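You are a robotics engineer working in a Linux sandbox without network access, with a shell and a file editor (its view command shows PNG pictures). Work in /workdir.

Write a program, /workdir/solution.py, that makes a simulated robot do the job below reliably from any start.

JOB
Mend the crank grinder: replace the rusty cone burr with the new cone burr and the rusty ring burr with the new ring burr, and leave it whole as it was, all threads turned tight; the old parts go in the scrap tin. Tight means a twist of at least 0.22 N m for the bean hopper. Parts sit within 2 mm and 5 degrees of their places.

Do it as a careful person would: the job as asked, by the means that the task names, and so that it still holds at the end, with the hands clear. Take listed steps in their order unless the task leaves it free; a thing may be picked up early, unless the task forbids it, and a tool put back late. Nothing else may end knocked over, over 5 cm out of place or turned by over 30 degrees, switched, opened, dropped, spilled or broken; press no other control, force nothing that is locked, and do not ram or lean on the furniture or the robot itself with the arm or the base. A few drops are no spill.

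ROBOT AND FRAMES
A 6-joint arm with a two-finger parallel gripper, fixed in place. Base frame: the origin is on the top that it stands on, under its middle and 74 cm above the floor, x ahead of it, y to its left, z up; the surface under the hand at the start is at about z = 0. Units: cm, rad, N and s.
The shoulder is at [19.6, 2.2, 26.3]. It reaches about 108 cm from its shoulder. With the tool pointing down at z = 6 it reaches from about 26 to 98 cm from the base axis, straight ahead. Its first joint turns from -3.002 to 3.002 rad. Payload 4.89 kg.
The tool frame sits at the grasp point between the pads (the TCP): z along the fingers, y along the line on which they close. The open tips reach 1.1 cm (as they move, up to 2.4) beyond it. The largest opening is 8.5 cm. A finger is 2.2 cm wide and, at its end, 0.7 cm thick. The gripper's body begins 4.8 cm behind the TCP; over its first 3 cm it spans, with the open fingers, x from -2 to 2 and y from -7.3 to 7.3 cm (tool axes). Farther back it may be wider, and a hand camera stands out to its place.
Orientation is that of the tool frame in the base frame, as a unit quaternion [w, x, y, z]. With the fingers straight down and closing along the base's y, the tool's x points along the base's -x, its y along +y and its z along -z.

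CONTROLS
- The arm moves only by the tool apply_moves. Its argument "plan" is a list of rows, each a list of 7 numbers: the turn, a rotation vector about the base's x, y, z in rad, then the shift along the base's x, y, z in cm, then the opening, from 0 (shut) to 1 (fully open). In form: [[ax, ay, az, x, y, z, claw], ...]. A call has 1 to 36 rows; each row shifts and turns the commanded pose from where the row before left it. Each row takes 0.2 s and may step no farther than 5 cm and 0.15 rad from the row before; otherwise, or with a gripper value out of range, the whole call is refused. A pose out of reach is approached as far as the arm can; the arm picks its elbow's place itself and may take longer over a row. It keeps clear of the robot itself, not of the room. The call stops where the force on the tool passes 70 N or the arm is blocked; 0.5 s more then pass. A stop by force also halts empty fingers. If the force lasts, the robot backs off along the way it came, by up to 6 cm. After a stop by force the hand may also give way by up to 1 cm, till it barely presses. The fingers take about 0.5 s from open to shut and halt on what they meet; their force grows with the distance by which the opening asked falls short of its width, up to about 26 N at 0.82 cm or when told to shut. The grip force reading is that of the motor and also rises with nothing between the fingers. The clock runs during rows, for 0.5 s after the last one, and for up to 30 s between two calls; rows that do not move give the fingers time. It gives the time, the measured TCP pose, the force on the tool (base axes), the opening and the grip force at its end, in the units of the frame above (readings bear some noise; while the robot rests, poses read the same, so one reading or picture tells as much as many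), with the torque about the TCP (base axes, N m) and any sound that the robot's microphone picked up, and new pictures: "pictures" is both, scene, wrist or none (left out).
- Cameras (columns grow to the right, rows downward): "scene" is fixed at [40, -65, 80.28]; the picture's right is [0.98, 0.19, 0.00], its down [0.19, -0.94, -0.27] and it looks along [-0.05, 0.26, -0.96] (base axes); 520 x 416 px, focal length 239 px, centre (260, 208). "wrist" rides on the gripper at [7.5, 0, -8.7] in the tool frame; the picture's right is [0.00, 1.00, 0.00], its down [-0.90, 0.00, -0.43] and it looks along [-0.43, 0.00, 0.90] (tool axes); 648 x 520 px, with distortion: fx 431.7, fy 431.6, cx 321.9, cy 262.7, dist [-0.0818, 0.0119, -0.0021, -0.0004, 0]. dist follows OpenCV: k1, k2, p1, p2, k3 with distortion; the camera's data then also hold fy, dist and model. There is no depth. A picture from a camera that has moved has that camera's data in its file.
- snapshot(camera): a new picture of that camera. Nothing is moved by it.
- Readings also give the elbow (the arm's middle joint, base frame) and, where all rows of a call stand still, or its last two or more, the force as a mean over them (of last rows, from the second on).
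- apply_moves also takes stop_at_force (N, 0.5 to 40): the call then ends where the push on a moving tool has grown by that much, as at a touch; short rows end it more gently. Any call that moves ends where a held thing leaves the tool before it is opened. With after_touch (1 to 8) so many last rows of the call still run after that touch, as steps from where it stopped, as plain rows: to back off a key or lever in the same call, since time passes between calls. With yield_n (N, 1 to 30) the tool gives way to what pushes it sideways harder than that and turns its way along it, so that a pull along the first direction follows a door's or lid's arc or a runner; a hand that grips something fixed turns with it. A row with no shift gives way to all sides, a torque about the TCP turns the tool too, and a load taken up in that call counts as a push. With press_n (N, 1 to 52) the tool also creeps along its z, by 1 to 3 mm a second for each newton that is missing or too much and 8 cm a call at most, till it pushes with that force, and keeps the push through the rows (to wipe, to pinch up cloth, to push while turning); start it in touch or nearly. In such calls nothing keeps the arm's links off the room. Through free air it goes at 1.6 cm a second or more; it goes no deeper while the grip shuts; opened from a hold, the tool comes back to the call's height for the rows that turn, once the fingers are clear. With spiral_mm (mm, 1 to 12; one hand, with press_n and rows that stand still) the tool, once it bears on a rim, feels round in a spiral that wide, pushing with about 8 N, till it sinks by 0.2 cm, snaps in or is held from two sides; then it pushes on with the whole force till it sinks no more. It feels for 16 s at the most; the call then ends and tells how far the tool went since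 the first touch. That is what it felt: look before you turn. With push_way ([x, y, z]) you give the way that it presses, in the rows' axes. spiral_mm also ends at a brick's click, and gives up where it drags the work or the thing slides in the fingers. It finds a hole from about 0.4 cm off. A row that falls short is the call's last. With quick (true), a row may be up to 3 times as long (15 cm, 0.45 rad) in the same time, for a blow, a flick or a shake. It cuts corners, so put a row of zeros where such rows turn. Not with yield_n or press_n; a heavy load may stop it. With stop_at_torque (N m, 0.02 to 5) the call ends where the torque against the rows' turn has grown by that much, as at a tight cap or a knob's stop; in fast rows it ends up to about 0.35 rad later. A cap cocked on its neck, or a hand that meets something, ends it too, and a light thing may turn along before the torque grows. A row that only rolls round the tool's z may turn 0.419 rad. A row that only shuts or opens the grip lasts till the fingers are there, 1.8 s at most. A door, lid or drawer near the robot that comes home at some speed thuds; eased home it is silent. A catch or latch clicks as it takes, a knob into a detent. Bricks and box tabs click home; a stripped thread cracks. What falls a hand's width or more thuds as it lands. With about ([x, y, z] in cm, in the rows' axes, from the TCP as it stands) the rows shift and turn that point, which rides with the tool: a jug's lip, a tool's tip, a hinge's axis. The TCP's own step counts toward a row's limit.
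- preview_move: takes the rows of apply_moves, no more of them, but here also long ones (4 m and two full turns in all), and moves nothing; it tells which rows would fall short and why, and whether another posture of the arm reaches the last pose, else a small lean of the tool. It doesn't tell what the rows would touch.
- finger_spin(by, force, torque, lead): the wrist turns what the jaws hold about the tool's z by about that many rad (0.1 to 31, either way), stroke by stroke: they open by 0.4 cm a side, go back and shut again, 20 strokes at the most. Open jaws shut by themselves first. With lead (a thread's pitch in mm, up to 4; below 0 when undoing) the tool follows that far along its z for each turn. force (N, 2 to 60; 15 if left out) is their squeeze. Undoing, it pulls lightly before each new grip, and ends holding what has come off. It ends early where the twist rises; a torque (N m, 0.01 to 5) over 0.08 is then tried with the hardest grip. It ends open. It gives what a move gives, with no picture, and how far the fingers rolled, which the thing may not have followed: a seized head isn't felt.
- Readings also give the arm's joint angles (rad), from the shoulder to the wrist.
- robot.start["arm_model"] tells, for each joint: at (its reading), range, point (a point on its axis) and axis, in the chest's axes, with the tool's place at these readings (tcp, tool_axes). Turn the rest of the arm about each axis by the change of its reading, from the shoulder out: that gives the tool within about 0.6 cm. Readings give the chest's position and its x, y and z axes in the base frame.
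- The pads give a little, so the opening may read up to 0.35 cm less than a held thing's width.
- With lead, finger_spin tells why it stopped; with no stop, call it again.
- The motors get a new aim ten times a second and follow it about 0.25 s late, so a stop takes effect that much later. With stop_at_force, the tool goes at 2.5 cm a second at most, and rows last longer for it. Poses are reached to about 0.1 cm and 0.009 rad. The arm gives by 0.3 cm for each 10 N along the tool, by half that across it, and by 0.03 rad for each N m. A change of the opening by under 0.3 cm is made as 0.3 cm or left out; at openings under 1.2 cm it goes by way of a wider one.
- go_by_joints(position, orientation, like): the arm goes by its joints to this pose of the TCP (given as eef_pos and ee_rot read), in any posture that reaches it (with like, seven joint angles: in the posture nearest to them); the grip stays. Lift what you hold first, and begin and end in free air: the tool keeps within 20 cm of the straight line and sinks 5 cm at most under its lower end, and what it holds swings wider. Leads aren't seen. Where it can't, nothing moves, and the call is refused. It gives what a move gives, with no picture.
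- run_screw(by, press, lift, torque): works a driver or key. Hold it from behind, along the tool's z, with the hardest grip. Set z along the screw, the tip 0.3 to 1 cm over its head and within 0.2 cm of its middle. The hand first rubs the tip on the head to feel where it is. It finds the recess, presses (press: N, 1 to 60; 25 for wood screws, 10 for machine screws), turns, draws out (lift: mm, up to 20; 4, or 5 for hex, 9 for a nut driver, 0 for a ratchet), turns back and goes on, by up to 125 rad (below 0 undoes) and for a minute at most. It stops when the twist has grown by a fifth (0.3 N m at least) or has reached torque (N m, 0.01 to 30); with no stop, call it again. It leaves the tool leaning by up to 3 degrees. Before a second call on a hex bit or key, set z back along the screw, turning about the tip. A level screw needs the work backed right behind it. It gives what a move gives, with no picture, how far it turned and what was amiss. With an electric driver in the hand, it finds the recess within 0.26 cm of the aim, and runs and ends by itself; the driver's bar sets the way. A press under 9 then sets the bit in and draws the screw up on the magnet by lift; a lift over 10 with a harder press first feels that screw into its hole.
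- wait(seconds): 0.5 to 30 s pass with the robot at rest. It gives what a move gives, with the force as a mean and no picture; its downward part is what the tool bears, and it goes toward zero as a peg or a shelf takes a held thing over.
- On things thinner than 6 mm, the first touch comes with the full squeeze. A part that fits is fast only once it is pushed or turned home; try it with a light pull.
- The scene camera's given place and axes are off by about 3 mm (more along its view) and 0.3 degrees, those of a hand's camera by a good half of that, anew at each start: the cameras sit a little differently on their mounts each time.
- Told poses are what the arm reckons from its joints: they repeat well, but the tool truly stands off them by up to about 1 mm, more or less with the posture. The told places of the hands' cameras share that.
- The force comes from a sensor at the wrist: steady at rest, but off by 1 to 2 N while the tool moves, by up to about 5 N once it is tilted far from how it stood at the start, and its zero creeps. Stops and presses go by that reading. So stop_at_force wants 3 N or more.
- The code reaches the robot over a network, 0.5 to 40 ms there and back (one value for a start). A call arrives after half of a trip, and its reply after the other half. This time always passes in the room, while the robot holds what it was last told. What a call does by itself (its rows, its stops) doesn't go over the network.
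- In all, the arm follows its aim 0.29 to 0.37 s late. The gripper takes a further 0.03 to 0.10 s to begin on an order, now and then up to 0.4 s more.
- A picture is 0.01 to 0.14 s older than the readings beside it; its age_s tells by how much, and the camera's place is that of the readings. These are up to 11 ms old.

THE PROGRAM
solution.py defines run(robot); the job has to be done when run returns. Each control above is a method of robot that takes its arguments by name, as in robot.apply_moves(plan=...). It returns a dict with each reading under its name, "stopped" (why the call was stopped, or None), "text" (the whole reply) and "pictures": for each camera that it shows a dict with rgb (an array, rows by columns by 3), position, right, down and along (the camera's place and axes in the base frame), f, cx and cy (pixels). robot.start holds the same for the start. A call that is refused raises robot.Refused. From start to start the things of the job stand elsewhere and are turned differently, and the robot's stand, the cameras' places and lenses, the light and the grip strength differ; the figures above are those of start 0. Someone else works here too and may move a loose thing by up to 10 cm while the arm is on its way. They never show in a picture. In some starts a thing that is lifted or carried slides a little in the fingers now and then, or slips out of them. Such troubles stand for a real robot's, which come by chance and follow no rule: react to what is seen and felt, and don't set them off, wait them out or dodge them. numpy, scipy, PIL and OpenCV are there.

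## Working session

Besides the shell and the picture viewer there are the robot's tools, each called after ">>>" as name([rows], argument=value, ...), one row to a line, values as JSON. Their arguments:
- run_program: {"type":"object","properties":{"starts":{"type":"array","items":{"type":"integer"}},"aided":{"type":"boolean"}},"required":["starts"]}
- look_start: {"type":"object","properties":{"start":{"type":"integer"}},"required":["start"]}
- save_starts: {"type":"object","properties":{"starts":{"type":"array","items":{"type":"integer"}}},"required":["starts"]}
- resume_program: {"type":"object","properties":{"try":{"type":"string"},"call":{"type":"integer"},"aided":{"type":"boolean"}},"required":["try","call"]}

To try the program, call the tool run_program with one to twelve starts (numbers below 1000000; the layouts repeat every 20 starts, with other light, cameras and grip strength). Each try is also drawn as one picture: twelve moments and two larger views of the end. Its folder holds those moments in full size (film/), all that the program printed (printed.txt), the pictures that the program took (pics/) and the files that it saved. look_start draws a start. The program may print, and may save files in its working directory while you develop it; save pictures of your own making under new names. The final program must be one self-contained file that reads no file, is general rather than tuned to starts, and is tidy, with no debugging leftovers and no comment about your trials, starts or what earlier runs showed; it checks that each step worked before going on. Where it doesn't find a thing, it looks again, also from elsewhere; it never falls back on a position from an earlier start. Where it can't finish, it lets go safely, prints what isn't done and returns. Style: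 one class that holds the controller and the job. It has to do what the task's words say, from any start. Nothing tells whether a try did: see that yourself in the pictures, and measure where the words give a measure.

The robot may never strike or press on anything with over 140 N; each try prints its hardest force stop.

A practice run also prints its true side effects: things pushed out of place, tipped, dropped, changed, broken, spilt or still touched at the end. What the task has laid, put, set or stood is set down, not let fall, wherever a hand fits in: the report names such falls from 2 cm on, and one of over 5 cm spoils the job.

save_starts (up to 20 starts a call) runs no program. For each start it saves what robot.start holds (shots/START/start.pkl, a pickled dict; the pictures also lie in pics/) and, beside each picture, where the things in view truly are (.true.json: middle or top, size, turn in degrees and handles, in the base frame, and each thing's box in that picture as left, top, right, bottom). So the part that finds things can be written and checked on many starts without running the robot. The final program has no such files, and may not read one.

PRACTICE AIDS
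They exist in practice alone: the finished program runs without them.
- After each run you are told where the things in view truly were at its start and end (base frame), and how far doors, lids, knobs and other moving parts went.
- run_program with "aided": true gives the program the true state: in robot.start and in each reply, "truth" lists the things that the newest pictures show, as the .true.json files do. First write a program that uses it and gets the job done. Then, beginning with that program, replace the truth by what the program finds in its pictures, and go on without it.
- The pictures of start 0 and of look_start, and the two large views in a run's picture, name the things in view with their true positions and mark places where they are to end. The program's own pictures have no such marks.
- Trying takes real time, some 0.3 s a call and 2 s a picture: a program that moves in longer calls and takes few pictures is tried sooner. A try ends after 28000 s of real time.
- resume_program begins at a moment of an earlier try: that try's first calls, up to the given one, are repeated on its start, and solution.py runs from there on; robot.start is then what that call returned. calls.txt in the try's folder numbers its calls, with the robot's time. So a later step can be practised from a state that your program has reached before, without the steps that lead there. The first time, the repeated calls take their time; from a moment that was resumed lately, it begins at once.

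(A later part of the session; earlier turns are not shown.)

```bash
cd /workdir && cat src/c_vision.py
```

```text
    # Seeing

    def make_view(self, picture, covers=None):
        """Undistorts a picture and finds its edges; for the hand camera, covers are sets of points to mask."""
        lens = np.array([[picture["f"], 0, picture["cx"]],
                         [0, picture.get("fy", picture["f"]), picture["cy"]], [0, 0, 1]])
        rgb = np.float32(picture["rgb"])
        size = rgb.shape[1::-1]
        maps = cv2.initUndistortRectifyMap(lens, picture.get("dist"), None, lens, size, cv2.CV_32FC1)
        rgb = np.maximum(cv2.remap(rgb, *maps, cv2.INTER_CUBIC, borderMode=cv2.BORDER_REPLICATE), 0)
        view = SimpleNamespace(lens=lens, size=np.array(size), rgb=rgb, on_hand=covers is not None,
                               position=np.array(picture["position"], float), free=np.ones(size[::-1], np.uint8),
                               axes=np.stack([picture[key] for key in ("right", "down", "along")], 1))
        for points in covers or ():
            cv2.fillConvexPoly(view.free, cv2.convexHull(np.int32(self.project(view, points))), 0)
        view.free = cv2.erode(view.free, np.ones((7, 7), np.uint8), borderType=cv2.BORDER_CONSTANT, borderValue=0)
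        smooth = cv2.GaussianBlur(np.sqrt(rgb + 16), (0, 0), 1.0)
        dx, dy = (cv2.Scharr(smooth, cv2.CV_32F, *order) for order in ((1, 0), (0, 1)))
        energy = (dx * dx + dy * dy).sum(2)
        noise = np.percentile(energy[view.free > 0], 35) + 0.05
        doubled = np.dstack([(dx * dx - dy * dy).sum(2), 2 * (dx * dy).sum(2)]) * view.free[..., None]
        view.edges = np.float32(doubled / noise)
        view.field = np.float32(doubled / (energy + 4 * noise)[..., None]).view(np.complex64)[..., 0]
        return view

    def camera(self, view):
        """The camera's place and the matrix that takes offsets from it to homogeneous pixels."""
        mount = self.mount if view.on_hand else np.zeros(6)
        return view.position + view.axes @ mount[:3], view.lens @ (view.axes @ rot(mount[3:])).T

    def project(self, view, points):
        eye, matrix = self.camera(view)
        spots = (points - eye) @ matrix.T
        return spots[..., :2] / np.maximum(spots[..., 2:], 0.5)

    def pixel(self, view, image, points):
        """The image's values where the points are seen; the border stands for all that lies outside."""
        column, row = np.moveaxis(np.int32(np.clip(self.project(view, points) + 0.5, 0, view.size - 1)), -1, 0)
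        return image[row, column]

    def trace(self, view, body, others=()):
        """The body's edge points in view, their pixels and the normals there, as complex numbers."""
        points, tangents = outline(body, self.camera(view)[0], [b for b in others if b.name != body.name])
        pixels = self.project(view, points)
        along = unit(self.project(view, points + 0.01 * tangents) - pixels)
        return points, pixels, along[:, 1] - 1j * along[:, 0]

    def rating(self, views, body, others=()):
        """How well the views' edges follow the body's outline (-1 to 1), and how many points tell."""
        votes = []
        for view in views:
            points, _, normals = self.trace(view, body, others)
            free = self.pixel(view, view.free, points) > 0
            votes.extend((self.pixel(view, view.field, points) / normals ** 2).real[free])
        return sum(votes) / (len(votes) + 10), len(votes)

    def is_rusty(self, views, part):
        points = to_world(part, skin(part.shapes[0], 0.5) * [0.9, 0.9, 1])
        colours = np.vstack([self.pixel(view, view.rgb, points)[self.pixel(view, view.free, points) > 0]
                             for view in views]) + 4
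        return len(colours) > 0 and np.median(np.log(colours[:, 0] / colours[:, 1])) > RUST_REDNESS

    def match(self, view, body, others, reach):
        """Seeks an edge within reach pixels across each outline point.

        Gives the points, how their pixels move across the edge as they move, the edges' offsets and weights.
        """
        points, pixels, normals = self.trace(view, body, others)
        keep = self.pixel(view, view.free, points) > 0
        points, pixels, normals = points[keep], pixels[keep], normals[keep]
        if not len(points):
            return points, points, np.zeros(0), np.zeros(0)
        across = np.stack([normals.real, normals.imag], 1)
        steps = np.arange(-np.ceil(reach) - 1, np.ceil(reach) + 1.5)
        spots = np.float32(pixels[:, None] + steps[:, None] * across[:, None])
        edges = cv2.remap(view.edges, spots, None, cv2.INTER_CUBIC).view(np.complex64)[..., 0]
        aligned = (edges / normals[:, None] ** 2).real
        strength = np.sqrt(np.maximum(aligned, 0))
        before, here, after = strength[:, :-2], strength[:, 1:-1], strength[:, 2:]
        peak = (here > before) & (here >= after) & (here > 1.8) & (aligned > 0.7 * abs(edges))[:, 1:-1]
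        offset = steps[1:-1] + 0.5 * (after - before) / np.maximum(2 * here - before - after, 1e-6)
        weight = peak * here ** 2 / (here ** 2 + 16)
        best = np.arange(len(points)), (weight * np.exp(-(steps[1:-1] / reach) ** 2)).argmax(1)
        eye, matrix = self.camera(view)
        slope = across @ matrix[:2] - (across * pixels).sum(1)[:, None] * matrix[2]
        return points, slope / ((points - eye) @ matrix[2])[:, None], offset[best] * peak[best], weight[best]

    def fit(self, views, bodies, others=(), reach=4.0, calibrate=False):
        """Moves the bodies till their outlines lie on the views' edges.

        bodies are pairs of a body and the spread of its present place and turn along its own axes.
        With calibrate the hand camera's place on its mount is fitted as well.
        """
        count = 6 * len(bodies) + 6
        spread = np.concatenate([s for _, s in bodies] + [MOUNT_SPREAD if calibrate else [1e-6] * 6])
        moved = np.append(np.zeros(count - 6), self.mount * calibrate)
        for span in (*np.geomspace(reach, 1.5, 6), 1.5, 1.5):
            normal, pull = np.diag(spread ** -2.0), -moved * spread ** -2.0
            for view in views:
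                eye = self.camera(view)[0]
                for k, (body, _) in enumerate(bodies):
                    points, slope, offset, weight = self.match(view, body, others, span)
                    rows = np.zeros((len(points), count))
                    rows[:, 6 * k:6 * k + 6] = np.hstack([slope @ body.axes,
                                                          np.cross(points - body.place, slope) @ body.axes])
                    rows[:, -6:] = -np.hstack([slope @ view.axes, np.cross(points - eye, slope) @ view.axes])
                    weighted = rows.T * weight / (1 + (2.5 * offset / span) ** 2)
                    normal += weighted @ rows
                    pull += weighted @ offset
            step = np.linalg.solve(normal, pull)
            moved += step
            for (body, _), change in zip(bodies, step.reshape(-1, 6)):
                body.place, body.axes = to_world(body, change[:3]), body.axes @ rot(change[3:])
            if calibrate:
                self.mount = moved[-6:].copy()

    def scan(self, views, body, spots, postures, others=()):
        """Tries the body on each spot in each posture, a pair of axes and the offset from origin to spot.

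        Gives the best placings, best first.
        """
        tiles = np.unique(spots // [6, 6, 8], axis=0, return_inverse=True)[1].ravel()
        lift = UP * body.shapes[0].middle[2]
        sights = [(self.pixel(view, view.free, spots + lift) > 0) & ~hidden(others, spots + lift, self.camera(view)[0])
                  for view in views]
        found = []
        for tile in range(tiles.max() + 1):
            here = spots[tiles == tile]
            seen = [(view, sight[tiles == tile]) for view, sight in zip(views, sights) if sight[tiles == tile].any()]
            for axes, offset in postures if seen else ():
                trial = thing(body.name, body.shapes, here.mean(0) - offset, axes)
                votes = sum(sight * self.votes(view, trial, here - here.mean(0)) for view, sight in seen)
                scores = votes / (sum(sight for _, sight in seen) + 0.5)
                trial.place = here[scores.argmax()] - offset
                found.append((scores.max(), trial))
        return [trial for _, trial in sorted(found, key=lambda pair: -pair[0])]

    def votes(self, view, body, shifts):
        """The support for the body's outline after each of the shifts."""
        points, _, normals = self.trace(view, body)
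        every = 1 + len(points) // 70
        eye, matrix = self.camera(view)
        u, v, w = (np.float32(shifts @ row)[:, None] + np.float32((points[::every] - eye) @ row) for row in matrix)
        maps = (np.clip(coordinate / np.maximum(w, 1), -9, 9999) for coordinate in (u, v))
        field = cv2.remap(view.field[..., None].view(np.float32), *maps, cv2.INTER_LINEAR)
        return (field.view(np.complex64)[..., 0] @ np.complex64(normals[::every] ** -2)).real / (u.shape[1] + 2)

    def colour_guesses(self, view, places):
        """Those places, with their turns, at which the view shows most like grinder, board, label and table."""
        red, green, blue = np.moveaxis(cv2.GaussianBlur(view.rgb, (0, 0), 1.0) + 8, 2, 0)
        looks = np.dstack([3 * np.log((green + blue) / (2 * red)), np.log(green)])
        board = grid(np.linspace(-22.8, 22.8, 13), np.linspace(-14.3, 16.3, 9), [BOARD_TOP])
        board = board[(abs(board[:, 0]) > 21) | (abs(board[:, 1] - 1) > 14)]
        patches = [(board, (0, 0)), (board * [1.13, 1.18, 0], (-1.1, 0.2)),
                   (grid((-20, -17, -14), np.linspace(-6, 8, 5), [BOARD_TOP]), (0, 0.65)),
                   (grid((-2.5, 0, 2.5), (4.5, 6, 7.5), [SEAT]), (2.2, -0.6)),
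                   (grid((-4.5, 4.5), (-5, 0, 4, 8), [PLATE_TOP]), (2.2, -0.6))]
        points = np.vstack([patch for patch, _ in patches])
        pattern = np.vstack([np.tile(look, (len(patch), 1)) for patch, look in patches])
        pattern -= pattern.mean(0)
        found = []
        for yaw in np.arange(0, 2 * np.pi, 0.1):
            spots = places[:, None] + points @ rot(UP * yaw).T
            free = self.pixel(view, view.free, spots)[..., None] > 0
            seen = free * self.pixel(view, looks, spots)
            seen = free * (seen - seen.sum(1, keepdims=True) / (free.sum(1, keepdims=True) + 1e-6))
            scores = (seen * pattern).sum((1, 2)) / np.sqrt((seen ** 2).sum((1, 2)) + 5)
            found += [(scores[k], pose(places[k], rot(UP * yaw))) for k in np.argsort(-scores)[:3]]
        guesses = []
        for _, guess in sorted(found, key=lambda pair: -pair[0]):
            if all(np.linalg.norm(guess.place - other.place) > 6 or abs(rotvec(guess.axes.T @ other.axes)[2]) > 0.3
                   for other in guesses):
                guesses.append(guess)
        return guesses[:5]

    def seek_board(self, view, middle, reach):
        """The pose at which the board's and the label's edges fit the view best, and its rating."""
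        steps = np.arange(-reach, reach, 1 + reach / 60)
        places = [middle[0], middle[1], 0] + grid(steps, steps, [0])
        places = places[abs(np.linalg.norm(places, axis=1) - 62) < 33]
        best = (0, None)
        for guess in self.colour_guesses(view, places) if len(places) else ():
            for frame in (guess, compose(guess, pose(2 * BOARD.middle * [1, 1, 0], rot(UP * np.pi)))):
                board = thing("board", self.board.shapes, frame.place, frame.axes)
                span = 2.5 * view.lens[0, 0] / np.linalg.norm(view.position - board.place)
                for pixels in (span, span / 2):
                    self.fit([view], [(board, (2, 2, 1e-3, 1e-4, 1e-4, 0.1))], reach=max(pixels, 2))
                best = best_of([best, (self.rating([view], board)[0], board)])
        return best
```

```bash
cd /workdir && cat src/d_finding.py
```

```text
    # Finding

    def look(self):
        """A view from the hand camera at rest; the pose of a held part is measured from it on the way."""
        picture = self.send(np.zeros((1, 6)), pictures="wrist")["pictures"]["wrist"]
        covers = [to_world(self.tool, corners(shape)) for shape in finger_boxes(self.opening)]
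        if self.held:
            self.measure_grip(self.make_view(picture, covers))
            covers.append(to_world(self.held, skin(self.held.shapes[0], 1.2)))
        return self.make_view(picture, covers)

    def measure_grip(self, view):
        """Notes where the held part sits between the fingers, in which it may have slid or tipped."""
        part = self.held
        trials = [copy_of(part)]
        spread = (0.15, 0.04, 0.15, 0.004, 0.05, 1e-4)
        self.fit([view], [(trials[0], spread)], reach=3)
        if self.rating([view], trials[0])[0] < GOOD:
            pivot = UP * part.grip_heights[0]
            slides = grid(np.arange(-1, 1.01, 0.08), [0], np.arange(-0.8, 2 * part.bite + 1.2, 0.08))
            tipped = [part.axes @ rot([0, angle, 0]) for angle in np.arange(-0.7, 0.71, 0.05)]
            trials += self.scan([view], part, to_world(part, pivot) + slides @ self.tool.axes.T,
                                [(axes, axes @ pivot) for axes in tipped])[:6]
            for trial in trials[1:]:
                self.fit([view], [(trial, spread)], reach=3)
        ratings = np.array([self.rating([view], trial)[0] for trial in trials])
        ratings[0] += 0.05
        if ratings.max() > FAIR:
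            put(part, trials[ratings.argmax()])
            self.grip = compose(inverse(self.tool), part)

    def look_at(self, point, length, count):
        """Views of a point from about that far, from count different sides."""
        if not self.held:
            self.set_opening(FULL_OPENING)
        screens = [body for body in self.standing() if distance(body, point) > 0.3]
        around = point + grid((-1.5, 1.5), (-1.5, 1.5), [0])
        views, taken = [], []
        for _ in range(count):
            options = []
            for yaw, farther in grid(np.arange(16) * np.pi / 8, (0, 4, 8, 14)):
                axes = rot(UP * yaw) @ DOWN
                eye = point - axes @ CAMERA_SIGHT * (length + farther)
                apart = min([np.linalg.norm(rotvec(axes.T @ other)) for other in taken] + [2.0])
                cost = 0.15 * farther + 6 * hidden(screens, around, eye).mean() - 2 * apart
                options.append((cost, pose(eye - axes @ CAMERA_PLACE, axes), [self.opening]))
            goal, _ = self.choose(options, least=8 if self.held else 2.2)
            self.travel(goal)
            taken.append(goal.axes)
            views.append(self.look())
        return views

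    def ground(self, middle, reach, step, tops):
        """Spots round middle, each on the table or the last of the tops (body, box) that lies there."""
        steps = np.arange(-reach, reach, step)
        spots = [middle[0], middle[1], 0] + grid(steps, steps, [0])
        for body, top in tops:
            local = to_local(body, spots)
            over = (abs(local - top.middle) < top.half)[:, :2].all(1)
            local[:, 2] = top.middle[2] + top.half[2]
            spots[over, 2] = to_world(body, local[over])[:, 2]
        return spots

    def track(self, views):
        """Checks grinder and tin against the views and follows them; tells whether both were where believed."""
        stayed = True
        for body, spread in ((self.grinder, (0.3, 0.3, 1e-3, 1e-4, 1e-4, 0.04)),
                             (self.tin, (0.3, 0.3, 0.1, 0.02, 0.02, 0.04))):
            others = self.standing(body)
            rating, count = self.rating(views, body, others)
            if body.known and (count < 30 or rating > GOOD):
                continue
            trials = [copy_of(body)]
            self.fit(views, [(trials[0], spread)], others, reach=6)
            if self.rating(views, trials[0], others)[0] < GOOD:
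                others = [other for other in others if not self.on_axis(other, 1.0)]
                spots = self.ground(body.place, 13, 0.3, [(self.board, BOARD)] * (body is self.tin))
                turned = [(rot(UP * angle) @ body.axes, 0 * UP) for angle in np.arange(-0.7, 0.71, 0.05)]
                trials += self.scan(views[-2:], body, spots, turned, others)[:4]
                for trial in trials[1:]:
                    self.fit(views, [(trial, spread)], others, reach=4)
            rating, best = best_of([(self.rating(views, trial, others)[0], trial) for trial in trials]
                                   + [(rating + 0.1, body)] * body.known)
            if rating < FAIR or not body.known or not is_near(best, body, 0.4, 0.06):
                stayed, body.known = False, bool(rating > FAIR)
                if body.known:
                    self.shift(body, best)
        return stayed

    def shift(self, body, found):
        """Takes on the body's new pose, and moves along what sits in it."""
        for part in self.parts:
            if part.known and part is not self.held and (
                    self.in_tin(part.place) if body is self.tin else self.on_axis(part, 1.0)):
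                put(part, compose(found, compose(inverse(body), part)))
        put(body, found)

    def centre_on_neck(self, views):
        """Finds the burr axis more exactly from the rims of the grinder's neck, where close views show them."""
        others, found = self.standing(self.grinder), [(FAIR, self.grinder)]
        for offset in grid((-0.2, 0, 0.2), (-0.2, 0, 0.2), [0]):
            neck = thing("grinder", [NECK], self.grinder.place + offset, self.grinder.axes)
            self.fit(views, [(neck, (0.1, 0.1, 1e-3, 1e-4, 1e-4, 1e-4))], others, reach=3)
            rating, count = self.rating(views, neck, others)
            found.append((rating * (count > 40), neck))
        put(self.grinder, best_of(found)[1])

    def on_axis(self, body, within):
        x, y, z = to_local(self.grinder, body.place)
        return np.hypot(x, y) < within and z > SEAT - 1

    def find_fixtures(self):
        for body in (self.grinder, self.tin):
            for length in (FAR, OVERVIEW):
                if not body.known:
                    self.track(self.look_at(middle_of(body), length, 2))
            if not body.known:
                raise Setback(f"the {body.name} is not to be seen")

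    def refine(self, part, trial, views):
        """Fits a trial pose of the part to the views; gives its rating, or 0 if it shows another part."""
        others = self.standing(part)
        self.fit(views, [(trial, (0.3, 0.3, 0.3, 0.15, 0.15, 1e-4))], others, reach=3)
        if tilt_of(trial) < 0.045:
            put(trial, pose(middle_of(trial) - part.shapes[0].middle, np.eye(3)))
            self.fit(views, [(trial, (0.1, 0.1, 0.1, 1e-4, 1e-4, 1e-4))], others, reach=2)
        return self.rating(views, trial, others)[0] * (self.is_rusty(views, trial) == part.rusty or part is self.hopper)

    def search(self, part, views, middle, reach, tilts, step=0.2):
        """Seeks the part round middle, resting on anything at any of the tilts; gives the best rating and pose."""
        tops = [(self.board, BOARD), (self.grinder, PLATE)] + [(self.tin, TIN_FLOOR)] * self.tin.known
        head = to_world(self.grinder, np.vstack([
            grid(np.arange(-4.2, 4.2, step), np.arange(-4.2, 8.7, step), [SEAT]),
            grid(np.arange(-2.8, 2.8, step), np.arange(-2.8, 2.8, step), np.arange(SEAT + 0.3, 15.6, 0.3))]))
        spots = np.vstack([self.ground(middle, reach, step, tops), head[(abs(head - middle)[:, :2] < reach).all(1)]])
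        postures = [(axes, lowest_point(part, axes)) for axes in leanings(tilts)]
        trials = self.scan(views, part, spots, postures, self.standing(part))[:12]
        return best_of([(self.refine(part, trial, views), trial) for trial in trials] + [(0, part)])

    def inspect(self, part):
        """Measures the part from close by where it is believed to be; tells whether it is there."""
        part.views = self.look_at(middle_of(part), NEAR, 2)
        self.track(part.views)
        trial = copy_of(part)
        best = self.refine(part, trial, part.views), trial
        for tilts in ([0], np.linspace(0, np.pi, 19)):
            if best[0] < GOOD:
                reach = 0.8 + np.linalg.norm(part.shapes[0].half)
                best = best_of([best, self.search(part, part.views, middle_of(part), reach, tilts, 0.15)])
        part.known = best[0] > FAIR
        if part.known:
            put(part, best[1])
            if self.on_axis(part, 0.5):
                self.centre_on_neck(part.views)
        return part.known

    def locate(self, part):
        """Finds the part: where it was last, else round there, else farther and farther away."""
        if part.known and self.inspect(part):
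            return
        last = middle_of(part) * [1, 1, 0] + 3 * UP
        areas = to_world(self.board, grid(np.arange(-36, 37, 18), np.arange(-36, 19, 18), [3]))
        for middle in [last, *sorted(areas, key=lambda area: np.linalg.norm(area - last))]:
            if not 25 < np.linalg.norm(middle) < 100 or distance(self.leaflet, middle) < 0:
                continue
            views = self.look_at(middle, FAR, 3)
            self.track(views)
            searches = [[0], [part.lying, np.pi], np.linspace(0.22, 2.7, 12)]
            for tilts in searches[:3 if np.linalg.norm(middle - last) < 20 else 2]:
                rating, trial = self.search(part, views, middle, 13, tilts)
                if rating > (FAINT if len(tilts) > 2 else FAIR):
                    put(part, trial)
                    if self.inspect(part):
                        return
        raise RuntimeError(f"the {part.name} is nowhere to be seen")

    def overviews(self):
        """Views in which to seek the board: from the fixed camera, and from the hand as it goes round."""
        yield self.make_view(self.robot.start["pictures"]["scene"])
        bearing = np.arctan2(self.tool.place[1], self.tool.place[0])
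        yield self.look()
        for angle in sorted(np.arange(-1.8, 1.9, 0.6), key=lambda angle: abs(angle - bearing)):
            yield from self.look_at(rot(UP * angle) @ [58, 0, 5], OVERVIEW, 1)
            yield self.make_view(self.robot.snapshot(camera="scene")["pictures"]["scene"])

    def find_board(self):
        """Finds the board and gives the hand camera's view of it."""
        for overview in self.overviews():
            rating, guess = self.seek_board(overview, (0, 0), 95)
            if rating > FAINT:
                views = self.look_at(guess.place + 5 * UP, OVERVIEW, 1)
                rating, board = self.seek_board(views[0], guess.place, 10)
                if rating > FAIR:
                    put(self.board, board)
                    put(self.leaflet, board)
                    self.board.known = self.leaflet.known = True
                    return views
        raise RuntimeError("the grinder is nowhere to be seen")

    def survey(self):
        """Finds everything, and how the hand camera sits on its mount by rolling it over the hopper."""
        views = self.find_board()
        put(self.grinder, self.board)
        put(self.tin, compose(self.board, pose((17.5, -3, BOARD_TOP), np.eye(3))))
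        above = self.board.place + 30 * UP
        for roll in (-2.3, -0.8, 0.8, 2.3):
            self.travel(pose(above, wrist_frame(above, -UP)[0] @ rot(UP * roll)))
            views.append(self.look())
        flat = (0.5, 0.5, 0.02, 1e-4, 1e-4, 0.02)
        self.fit(views, [(self.board, flat)], [self.grinder], reach=8, calibrate=True)
        put(self.grinder, self.board)
        self.track(views)
        self.find_fixtures()
        for part in (self.hopper, self.old_ring, self.old_cone):
            put(part, raised(self.grinder, part.sits))
            part.known = True
        self.fit(views, [(self.hopper, (0.2, 0.2, 0.03, 1e-4, 1e-4, 1e-4))], reach=5)
        if self.rating(views, self.hopper)[0] > FAINT:
            self.fit(views, [(self.board, flat), (self.hopper, (0.2, 0.2, 0.03, 1e-4, 1e-4, 1e-4))],
                     [self.grinder, self.hopper], reach=4, calibrate=True)
        label = to_world(self.board, LABEL.middle)
        views = views[1:] + self.look_at(label, FAR + 4, 2)
        for part in (self.new_cone, self.new_ring):
            rating, trial = self.search(part, views, self.board.place, 34, [0])
            part.known = rating > FAIR
            put(part, trial if part.known else pose(label, np.eye(3)))
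            if not part.known:
                self.locate(part)
```

```bash
cd /workdir && cat src/e_job.py
```

```text
    # Handling

    def standoff(self, part):
        """How far the hand must draw back for its tips to be well clear of the part."""
        return 2 * part.shapes[0].half[2] - part.grip_heights[0] + part.bite + 2.5

    def skew(self):
        """The angle between the held part's axis and the fingers."""
        return np.arccos(np.clip(-self.grip.axes[2, 2], -1, 1))

    def grasps(self, part):
        """Ways to take the part across its axis; from straight above it is best."""
        axis, profile = part.axes[:, 2], part.shapes[0].outer
        level = unit(np.cross(UP, axis)) if abs(axis[2]) < 0.999 else unit(np.cross([1, 0, 0], axis))
        options = []
        for around, slant in grid(np.arange(24) * np.pi / 12, np.radians(np.arange(-170, 181, 10))):
            closing = rot(axis * around) @ level
            along = -rot(closing * slant) @ axis
            lean = np.arccos(np.clip(-along[2], -1, 1))
            if lean > MOST_LEAN or (slant and self.on_axis(part, 0.5) and tilt_of(part) < 0.1):
                continue
            height = np.interp(abs(slant), (0, np.pi / 2, np.pi), part.grip_heights)
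            width = 2 * np.interp(height - part.bite, *profile.T)
            place = part.place + height * axis - (finger_tip(width) - part.bite) * along
            axes = np.stack([np.cross(closing, along), closing, along], 1)
            cost = lean if part.rusty else 0.5 * lean + 3 * bool(slant) + 2 * abs(slant)
            for higher, spare in grid((0, 0.3, 0.6) if slant else [0], (2.4, 1.1)):
                options.append((cost + 0.3 * abs(slant) + 2 * higher - 0.6 * spare, pose(place + UP * higher, axes),
                                [min(width + spare, FULL_OPENING), width]))
        return options

    def pick_up(self, part):
        standoff = self.standoff(part)
        grasp, opening = self.choose(self.grasps(part), standoff, target=part)
        self.travel(backed(grasp, standoff))
        self.set_opening(opening)
        view, before = self.look(), part.place
        stayed = self.track([view])
        self.fit([*part.views, view], [(part, (0.1, 0.1, 0.1, 1e-3, 1e-3, 1e-4))], self.standing(), reach=3)
        if not stayed or self.rating([view], part, self.standing())[0] < FAINT:
            raise Setback("something has been moved")
        grasp.place += part.place - before
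        self.move(backed(grasp, standoff - 1))
        if self.move(grasp, 0.5, stop_at_force=7):
            raise Setback("the hand met something on its way in")
        part.fastened = False
        if part is self.hopper and self.on_axis(part, 0.5):
            self.set_opening(0)
            self.take_hold(part)
            self.held = None
            if "come off" not in self.spin(-1):
                raise Setback("it has not come off its thread")
            put(part, compose(self.tool, self.grip))
        self.set_opening(0)
        self.take_hold(part)
        self.move(backed(self.aim, standoff), 2)

    def take_hold(self, part):
        """Checks that the shut fingers hold the part, which they centre and square between them."""
        if not self.grips(part):
            raise Setback("the fingers missed it")
        axis = unit(part.axes[:, 2] @ self.tool.axes * [1, 0, 1])
        axes = np.stack([np.cross([0, 1, 0], axis), [0, 1, 0], axis], 1)
        middle = to_local(self.tool, middle_of(part)) * [1, 0, 1]
        self.held, self.grip = part, pose(middle - axes @ part.shapes[0].middle, axes)

    def bring_over(self, targets, height):
        """Carries the held part to that height over the best of the targets (cost, pose), and gives that one."""
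        part, standoff = self.held, self.standoff(self.held)
        options = [(cost, compose(target, inverse(self.grip)), [min(self.opening + 1.2, FULL_OPENING), self.opening])
                   for cost, target in targets]
        goal, _ = self.choose([option for option in options if -option[1].axes[2, 2] > np.cos(MOST_LEAN)], standoff)
        target, grip = compose(goal, self.grip), self.grip
        self.travel(raised(goal, height))
        if not self.track([self.look()]):
            raise Setback("something has been moved")
        if not is_near(grip, self.grip, 0.4, 0.07):
            raise Setback(f"the {part.name} has shifted in the fingers")
        return target

    def lower(self, target, beyond, force=4):
        """Lowers the held part till it touches, at most beyond target; tells how far above target it is then."""
        goal = compose(target, inverse(self.grip))
        above = self.aim.place[2] - goal.place[2]
        touched = False
        if above > 1.5:
            self.move(raised(goal, above - 0.3))
            touched = self.move(raised(goal, 0.7), 0.5, stop_at_force=force + 1)
        if not touched:
            self.move(raised(goal, -beyond), 0.2, stop_at_force=force)
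        return self.held.place[2] - target.place[2]

    def let_go(self):
        part, self.held = self.held, None
        part.known = True
        self.set_opening(self.opening + 1.2)
        self.move(backed(self.aim, self.standoff(part)), 2)

    def set_down(self, spots, liked, neighbours, room_wanted):
        """Sets the held part on a spot near liked with room round it, upright if the hand can, and else lying."""
        part = self.held
        room = np.min([distance(body, spots + UP) for body in neighbours], 0)
        costs = 0.6 * np.maximum(room_wanted - room, 0) + np.linalg.norm(spots - liked, axis=1) / room_wanted ** 1.5
        targets = []
        for k in [k for k in np.argsort(costs) if room[k] > part.shapes[0].half[0] + 0.4][:12]:
            for penalty, tilt in ((0, 0), (8, part.lying), (8, -part.lying)):
                for yaw in np.arange(16) * np.pi / 8:
                    axes = rot(UP * yaw) @ rot([0, tilt, 0])
                    targets.append((costs[k] + penalty, pose(spots[k] - lowest_point(part, axes), axes)))
        if self.lower(self.bring_over(targets, self.standoff(part)), 1.5) > 0.8:
            raise Setback("something is in the way")
        self.let_go()

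    def in_tin(self, point):
        x, y, z = to_local(self.tin, point)
        return abs(x) < TIN_FLOOR.half[0] and abs(y) < TIN_FLOOR.half[1] and z < 5

    def park(self):
        spots = to_world(self.board, grid(np.arange(-20, 21, 2), np.arange(-11.5, 14, 2), [BOARD_TOP]))
        self.set_down(spots[[not self.in_tin(spot) for spot in spots]], self.held.place, self.standing(), 11)

    def scrap(self):
        spots = to_world(self.tin, grid(np.arange(-2, 3), np.arange(-4, 5), [0.4]))
        liked = to_world(self.tin, (0, -3 if self.held is self.old_ring else 3, 0))
        self.set_down(spots, liked, self.standing(self.tin), 4)

    def bring_to_axis(self):
        """Lowers the held part onto the burr axis, with room left for the wrist to turn it.

        If it lands on a rim, the hand feels round for the way in.
        """
        part = self.held
        seat = raised(self.grinder, part.sits)
        targets = [pose(seat.place, rot(UP * yaw)) for yaw in np.arange(24) * np.pi / 12]
        targets = [(0, target) for target in targets if 0.6 < abs(roll_of(compose(target, inverse(self.grip)))) < 2.3]
        target = self.bring_over(targets, HOVER_HEIGHT - part.sits)
        rim = pose(self.grinder.place + UP * part.meets, target.axes)
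        if self.lower(rim, part.meets - part.sits + 0.4, 5) > -0.15:
            self.send(np.zeros((2, 6)), press_n=8, spiral_mm=4)
        if part.place[2] > part.meets + 0.4:
            raise Setback("it does not go in")

    def turn(self, angle, step, **options):
        """Turns the held part about its own place; tells whether it met a stop."""
        centre, angles = self.held.place, np.linspace(0, angle, int(abs(angle) / step) + 2)
        return self.follow([pose(centre + rot(UP * a) @ (self.aim.place - centre), rot(UP * a) @ self.aim.axes)
                            for a in angles], **options)

    def seat(self):
        """Turns the held burr under a light push till its key catches, and seats it in the middle of its play."""
        part = self.held
        self.bring_to_axis()
        way = np.sign(roll_of(self.aim))
        if not self.turn(way * (part.key_period + 0.1), 0.045, press_n=4, stop_at_torque=0.1):
            raise Setback("its key does not catch")
        self.turn(-way * (part.key_play + 0.01), 0.04)
        self.move(raised(self.aim, min(part.sits - part.place[2], 0) - 0.5), 0.2, stop_at_force=5)
        if part.place[2] > part.sits + 0.8:
            raise Setback("it does not go home")
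        self.let_go()
        part.fastened = True

    def screw_on(self):
        hopper = self.held
        self.bring_to_axis()
        self.held, hopper.known = None, True
        if self.skew() > 0.02 or abs(self.grip.place[0]) > 0.1:
            self.set_opening(FULL_OPENING - 1)
            upright = rot(swing(self.aim.axes[:, 2], -UP)) @ self.aim.axes
            self.move(pose([*hopper.place[:2], self.aim.place[2]], upright))
        hopper.fastened = "torque asked" in self.spin(1, torque=TIGHTENING_TORQUE)
        put(hopper, raised(self.grinder, hopper.sits))
        self.set_opening(FULL_OPENING)
        self.move(backed(self.aim, self.standoff(hopper) + 1), 2)

    def fit_in(self):
        """Installs the held part; one that is held askew is first stood up, to be taken again from above."""
        if self.skew() > 0.1:
            self.park()
        elif self.held is self.hopper:
            self.screw_on()
        else:
            self.seat()

    # The job

    def is_parked(self, part):
        return (tilt_of(part) < 0.1 and part.place[2] < BOARD_TOP + 0.3
                and all(distance(body, middle_of(part)) > 5 for body in self.standing(part)))

    def is_scrapped(self, part):
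        points = to_local(self.tin, to_world(part, skin(part.shapes[0], 1.2)))
        return (abs(points[:, :2]) < TIN_FLOOR.half[:2] + 0.2).all() and points[:, 2].min() < 1.0

    def is_installed(self, part):
        return (part.fastened and self.on_axis(part, 0.2) and tilt_of(part) < 0.06
                and abs(part.place[2] - part.sits) < 0.2)

    def back_off(self):
        """Frees the hand after a setback and lifts it clear."""
        if not self.held and self.opening > 0.8:
            self.set_opening(max(self.opening + 1.5 * (self.claw == 0), self.claw * FULL_OPENING))
        if self.aim.place[2] < 26:
            self.move(backed(self.aim, 5), 2)

    def carry_out(self, part, deliver, is_done):
        """Takes the part and delivers it, again after any setback, till it is seen to be where it belongs."""
        self.setbacks, troubled = 0, False
        for _ in range(ATTEMPTS):
            try:
                if troubled:
                    self.back_off()
                troubled = False
                self.find_fixtures()
                if not self.held:
                    self.locate(part)
                    if is_done(part):
                        return
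                    self.pick_up(part)
                deliver()
            except Setback as reason:
                print(f"Trying again with the {part.name}: {reason}.")
                self.setbacks, troubled = self.setbacks + 1, True
        raise RuntimeError(f"too many setbacks with the {part.name}")

    def withdraw(self):
        """Sets down whatever is still held and takes the open hand away."""
        for _ in range(3):
            try:
                self.back_off()
                if self.held:
                    self.park()
                self.set_opening(FULL_OPENING)
                self.move(raised(self.aim, max(32 - self.aim.place[2], 0)))
                return
            except (Setback, self.robot.Refused):
                self.setbacks += 1
        print("The hand could not be taken clear.")

    def mend(self):
        steps = [("take the hopper off", self.hopper, self.park, self.is_parked),
                 ("put the rusty ring burr in the tin", self.old_ring, self.scrap, self.is_scrapped),
                 ("put the rusty cone burr in the tin", self.old_cone, self.scrap, self.is_scrapped),
                 ("fit the new cone burr", self.new_cone, self.fit_in, self.is_installed),
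                 ("fit the new ring burr", self.new_ring, self.fit_in, self.is_installed),
                 ("screw the hopper on tight", self.hopper, self.fit_in, self.is_installed),
                 ("check that the rusty ring burr is still in the tin", self.old_ring, self.scrap, self.is_scrapped),
                 ("check that the rusty cone burr is still in the tin", self.old_cone, self.scrap, self.is_scrapped)]
        try:
            self.survey()
            while steps:
                self.carry_out(*steps[0][1:])
                steps.pop(0)
            print("The grinder is mended.")
        except (RuntimeError, Setback, self.robot.Refused) as reason:
            print(f"Stopped: {reason}. Not done: {'; '.join(step[0] for step in steps)}.")
        self.withdraw()


def run(robot):
    GrinderMender(robot).mend()
```

```bash
cd /workdir && cat build.sh dev/devtail.py dev/logwrap.py dev/off.py dev/axis.py dev/ed.py dev/events.sh; ls runs | tail -30
```

```text
#!/bin/bash
# ./build.sh final | dev [extra.py]
cd /workdir
cat src/a_*.py > /tmp/final.py; echo >> /tmp/final.py; cat src/[b-y]_*.py >> /tmp/final.py
if [ "$1" = final ]; then cp /tmp/final.py solution.py; else cat /tmp/final.py dev/logwrap.py dev/devtail.py $2 > solution.py; fi
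python3 -m py_compile solution.py && wc -l /tmp/final.py


# ---- development only
import time as _time, pickle as _pickle, traceback as _tb
np.set_printoptions(precision=2, suppress=True, linewidth=200)
_lines = []
_print = print
def print(*a, **k): _lines.append(' '.join(map(str, a)))
def _cmp(m, b):
    name = {'grinder': 'crank grinder', 'board': 'grinder repair board'}.get(b.name, b.name)
    t = m.robot.true.get(name)
    if not t: return '(no truth)'
    c = np.array(t['centre'])
    mine = to_world(b, [0, 1.5, 8.25]) if b.name == 'grinder' else to_world(b, [0, 0, 1.1]) if b.name == 'scrap tin' else middle_of(b)
    return 'err %s tilt %.0f/%s yaw %s' % (mine - c, np.degrees(tilt_of(b)), t.get('tilt'), t.get('yaw'))
def _trace(name, after):
    f = getattr(GrinderMender, name)
    def g(self, *a, **k):
        old = self.robot.tag; self.robot.tag = name + ':' + (a[0].name if a and hasattr(a[0], 'name') else self.held.name if self.held else '')
        tag = self.robot.tag; t0 = _time.process_time(); held = self.held
        try: out = f(self, *a, **k)
        finally: self.robot.tag = old
        txt = after(self, a, out, held)
        if txt is not None: print('  [%d t%.0f c%.1f] %s %s' % (len(self.robot.log) - 1, max(r.get('time', 0) for r in self.robot.log[-70:]), _time.process_time() - t0, tag.replace(' burr', ''), txt))
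        return out
    setattr(GrinderMender, name, g)
def _G(m, b): return to_local(m.board, middle_of(b)).round(1)
_trace('seek_board', lambda m, a, o, h: '%.2f %s' % (o[0], o[1] and o[1].place))
_trace('survey', lambda m, a, o, h: 'mount %s %s | ' % (m.mount[:3], np.degrees(m.mount[3:])) + ' | '.join(b.name + ' ' + _cmp(m, b) for b in (m.grinder, m.tin, m.hopper, m.new_cone, m.new_ring)))
_trace('search', lambda m, a, o, h: '%d tilts reach %.0f: %.2f at G%s %s' % (len(a[4]), a[3], o[0], _G(m, o[1]), _cmp(m, o[1])))
_trace('inspect', lambda m, a, o, h: '%s %.2f G%s z %.2f %s' % (o, m.rating(a[0].views, a[0], m.standing(a[0]))[0], _G(m, a[0]), a[0].place[2], _cmp(m, a[0])) + (' | grinder ' + _cmp(m, m.grinder) + ' off %s' % to_local(m.grinder, a[0].place)[:2] if m.on_axis(a[0], 1) else ''))
_trace('shift', lambda m, a, o, h: _cmp(m, a[0]))
_trace('track', lambda m, a, o, h: None if o else 'MOVED grinder %s %s tin %s %s' % (m.grinder.known, _cmp(m, m.grinder), m.tin.known, _cmp(m, m.tin)))
_trace('measure_grip', lambda m, a, o, h: '%.2f grip %s skew %.1f %s' % (m.rating([a[0]], h)[0], m.grip.place, np.degrees(m.skew()), _cmp(m, h)))
_trace('pick_up', lambda m, a, o, h: 'w %.2f grip %s skew %.1f lean %.0f roll %.1f' % (m.opening, m.grip.place, np.degrees(m.skew()), 180 - np.degrees(tilt_of(m.tool)), roll_of(m.tool)))
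_trace('lower', lambda m, a, o, h: 'above %.2f z %.2f %s' % (o, h.place[2], _cmp(m, h)))
_trace('bring_to_axis', lambda m, a, o, h: None if 'spiral_mm' not in m.robot.log[-1]['kw'] else 'SPIRAL z %.2f %s %s' % (h.place[2], _cmp(m, h), m.robot.log[-1]['text'].split('\n')[0][:300]))
_trace('turn', lambda m, a, o, h: '%.2f %s roll %.3f z %.2f Tz %s %s' % (a[0], o, roll_of(m.tool), h.place[2], m.robot.log[-1]['ft_torque'][2], _cmp(m, h)))
_trace('spin', lambda m, a, o, h: '%s %s' % (o, [r.get('fingers rolled') for r in m.robot.log[-3:] if r['call'] == 'finger_spin']))
def _verdict(m):
    T = m.robot.true
    if 'crank grinder' not in T: return ''
    g = T['crank grinder']; R = rot(UP * np.radians(g['yaw'])); axis = np.array(g['centre']) - R @ [0, 1.5, 0]
    out = []; ok = True
    for n, z, per in (('new cone burr', 15.3, 60), ('new ring burr', 15.1, 180), ('bean hopper', 17.8, 0)):
        t = T[n]; d = np.linalg.norm(np.array(t['centre']) - [*axis[:2], z]); y = (t['yaw'] - g['yaw'] + per / 2) % per - per / 2 if per else (t['yaw'] - g['yaw'])% 360
        ok &= d < 0.25 and (not per or abs(y) <= 4); out.append('%.1f/%d' % (d, y))
    for n in ('rusty cone burr', 'rusty ring burr'):
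        d = (np.array(T[n]['centre']) - T['scrap tin']['centre']) @ rot(UP * np.radians(T['scrap tin']['yaw'])); ok &= abs(d[0]) < 5 and abs(d[1]) < 7 and d[2] < 1.6
    return ('OK ' if ok else 'BAD ') + ' '.join(out)
def run(robot):
    t0 = _time.time(); r = Logged(robot); m = r.m = GrinderMender(r)
    try:
        _prepare(m)
        m.mend()
    except Exception: _lines.append(_tb.format_exc()); _print(_tb.format_exc()[-600:])
    finally:
        r.save(); print(_verdict(m), 'real %.0f cpu %.0f' % (_time.time() - t0, _time.process_time())); open('trace.txt', 'w').write('\n'.join(_lines) + '\n')
        _print(_lines[-2][:90], _lines[-1], '| setbacks', sum(l.startswith('Trying') for l in _lines))
def _prepare(m): pass


class Logged:
    """Development only: records every reply."""
    def __init__(self, robot):
        self._r = robot; self.start = robot.start; self.Refused = robot.Refused; self.m = None
        self.log = []; self.tag = ''; self.true = {}; self.n = 0; self._note('start', {}, robot.start)
    def _note(self, name, kw, out):
        rec = {k: v for k, v in out.items() if k != 'pictures'}
        rec['pictures'] = {c: {k: v for k, v in p.items() if k != 'rgb'} for c, p in (out.get('pictures') or {}).items()}
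        rec['call'] = name; rec['kw'] = kw; rec['tag'] = self.tag
        m = self.m
        if m:
            rec['belief'] = {b.name: (b.place.copy(), b.axes.copy(), b.known) for b in (m.board, m.leaflet, m.grinder, m.tin, *m.parts)}
            rec['belief'].update(mount=m.mount.copy(), held=m.held and m.held.name, grip=m.grip and (m.grip.place, m.grip.axes))
        self.log.append(rec)
        for t in out.get('truth') or []:
            if 'centre' in t: self.true[t['name']] = t
    def save(self):
        import pickle
        pickle.dump(self.log, open('log.pkl', 'wb'))
    def __getattr__(self, name):
        f = getattr(self._r, name)
        def g(**kw):
            out = f(**kw); self._note(name, kw, out); return out
        return g
"""offline harness: builds the class from the parts in src/"""
import glob, types, numpy as np, re
from data import *
from montage import montage
def build():
    src=open('/workdir/src/a_geometry.py').read()
    for f in sorted(glob.glob('/workdir/src/[b-y]_*.py')): src+='\n'+open(f).read()
    m=types.ModuleType('sol'); open('/tmp/sol_built.py','w').write(src); exec(compile(src,'/tmp/sol_built.py','exec'),m.__dict__); return m
S=build()
from scipy.spatial.transform import Rotation
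np.set_printoptions(precision=2,suppress=True,linewidth=200)
TRUE={'grinder':'crank grinder','board':'grinder repair board'}
def mender(r):
    """a controller in the state that it had at record r"""
    m=S.GrinderMender(types.SimpleNamespace(start=r['state']))
    b=r.get('belief')
    if b:
        m.mount=b['mount'].copy()
        for body in (m.board,m.leaflet,m.grinder,m.tin,*m.parts):
            p,a,k=b[body.name]; body.place,body.axes,body.known=p.copy(),a.copy(),k
            if b['held']==body.name: m.held=body; m.grip=S.pose(*b['grip'])
    return m
def view_of(m,r,held=None):
    keep=m.tool,m.opening; h,m.held=m.held,None; m.read(r['state']); m.held=h
    covers=[S.to_world(m.tool,S.corners(s)) for s in S.finger_boxes(m.opening)]
    if held is not None: covers.append(S.to_world(held,S.skin(held.shapes[0],1.2)))
    v=m.make_view(pic(r),covers); v.rec=r; m.tool,m.opening=keep; return v
def draw(m,v,bodies,others=(),s=3,around=None,half=80,gamma=0.6):
    im=np.clip(255*(v.rgb[:,:,::-1]/255)**gamma,0,255).astype(np.uint8)
    im=cv2.resize(im,None,fx=s,fy=s,interpolation=cv2.INTER_CUBIC)
    for k,b in enumerate(bodies):
        P,uv,n=m.trace(v,b,others)
        for p in (uv+0.5)*s-0.5:
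            if abs(p).max()<1e4: cv2.circle(im,(int(round(p[0])),int(round(p[1]))),1 if s<3 else 2,[(0,255,0),(0,0,255),(255,255,0),(255,0,255),(0,255,255)][k%5],-1)
    if around is not None:
        c=np.int32(np.clip(m.project(v,np.array(around,float)),half,v.size-half)); im=im[(c[1]-half)*s:(c[1]+half)*s,(c[0]-half)*s:(c[0]+half)*s]
    return im
def true_body(t,shapes,name=None):
    return S.thing(name or t['name'],shapes,[*t['centre'][:2],t['foot_top_z'][0]],S.rot([0,0,np.radians(t['yaw'])]))
def true_grinder(t):
    R=S.rot([0,0,np.radians(t['yaw'])]); p=np.array([*t['centre'][:2],0])-R@[0,1.5,0]
    return S.thing('grinder',S.GRINDER,p,R,known=True)
class Fake:
    """a robot that reaches everything"""
    Refused=ValueError
    def preview_move(self,plan): return {'stopped':None}
class Got(Exception): pass
from off import *
import sys
def insp(L):
    """pairs of records of each inspection"""
    R=[r for r in L if 'wrist' in r['pictures'] and r['tag'].startswith('inspect')]
    return list(zip(R[::2],R[1::2]))
ims=[]
for run in sorted(glob.glob('runs/017_start*')):
    L=records(run)
    for a,b in insp(L):
        name=a['tag'].split(':')[1]; t=b['true'].get(name)
        if not t or t['centre'][2]<14 or t['tilt']>3: continue
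        m=mender(b); part=[p for p in m.parts if p.name==name][0]
        V=[view_of(m,r) for r in (a,b)]
        g=true_grinder(b['true']['crank grinder']); tb=true_body(t,part.shapes); g.place[:2]=0.5*(g.place[:2]+tb.place[:2])
        S.put(part,tb); part.known=True
        m.fit(V,[(part,(0.1,0.1,0.1,1e-4,1e-4,1e-4))],m.standing(part),reach=3)
        others=m.standing(m.grinder); out=[]
        body=S.copy_of(g); m.fit(V,[(body,(0.3,0.3,1e-3,1e-4,1e-4,0.04))],others,reach=4)
        n=S.thing('grinder',[S.NECK],g.place,g.axes); m.fit(V,[(n,(0.1,0.1,1e-3,1e-4,1e-4,1e-4))],others,reach=3)
        S.put(m.grinder,g); m.centre_on_neck(V); n2=S.thing('grinder',[S.NECK],m.grinder.place,g.axes)
        f=lambda x:'%5.2f %5.2f'%tuple((x.place-g.place)[:2])
        print(run[-2:],b['i'],name[:9].ljust(9),'part',f(part),'| body',f(body),'%.2f'%m.rating(V,body,others)[0],'| neck',f(n),'%.2f %d'%m.rating(V,n,others),'| multi',f(n2),'%.2f'%m.rating(V,n2,others)[0])
        if run[-1]=='7' and b['i'] in range(190,200) or run[-1]=='9' and 'new cone' in name: ims+=[draw(m,v,[n,part],others+[g],s=4,around=g.place+[0,0,15],half=70) for v in V]
montage(ims,'view/a.png',2)
def sub(p,a,b):
    p='/workdir/src/'+p; s=open(p).read(); assert s.count(a)==1,(p,a,s.count(a)); open(p,'w').write(s.replace(a,b))
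def between(p,a,b,new):
    p='/workdir/src/'+p; s=open(p).read(); i=s.index(a); j=s.index(b,i) if b else len(s); open(p,'w').write(s[:i]+new+s[j:])
#!/bin/bash
# events.sh 017 : unusual lines of the traces
for d in runs/$1_start*; do echo "== $d"; grep -v "survey\|seek_board" $d/trace.txt | tail -n +5 | awk '/Trying|SPIRAL|MOVED|Stopped|False 0|search|shift|spin: the/ {print; next} /inspect/ {if (seen[$4 $5]++ >= 3) print}' | cut -c1-${2:-190}; done
013_start0
013_start1
013_start4
013_start9
014_start0
014_start1
014_start4
014_start9
015_start0
015_start1
015_start12
015_start2
015_start4
015_start9
016_start0
016_start2
016_start3
016_start4
016_start5
016_start6
016_start7
016_start9
017_start0
017_start2
017_start3
017_start4
017_start5
017_start6
017_start7
017_start9
```

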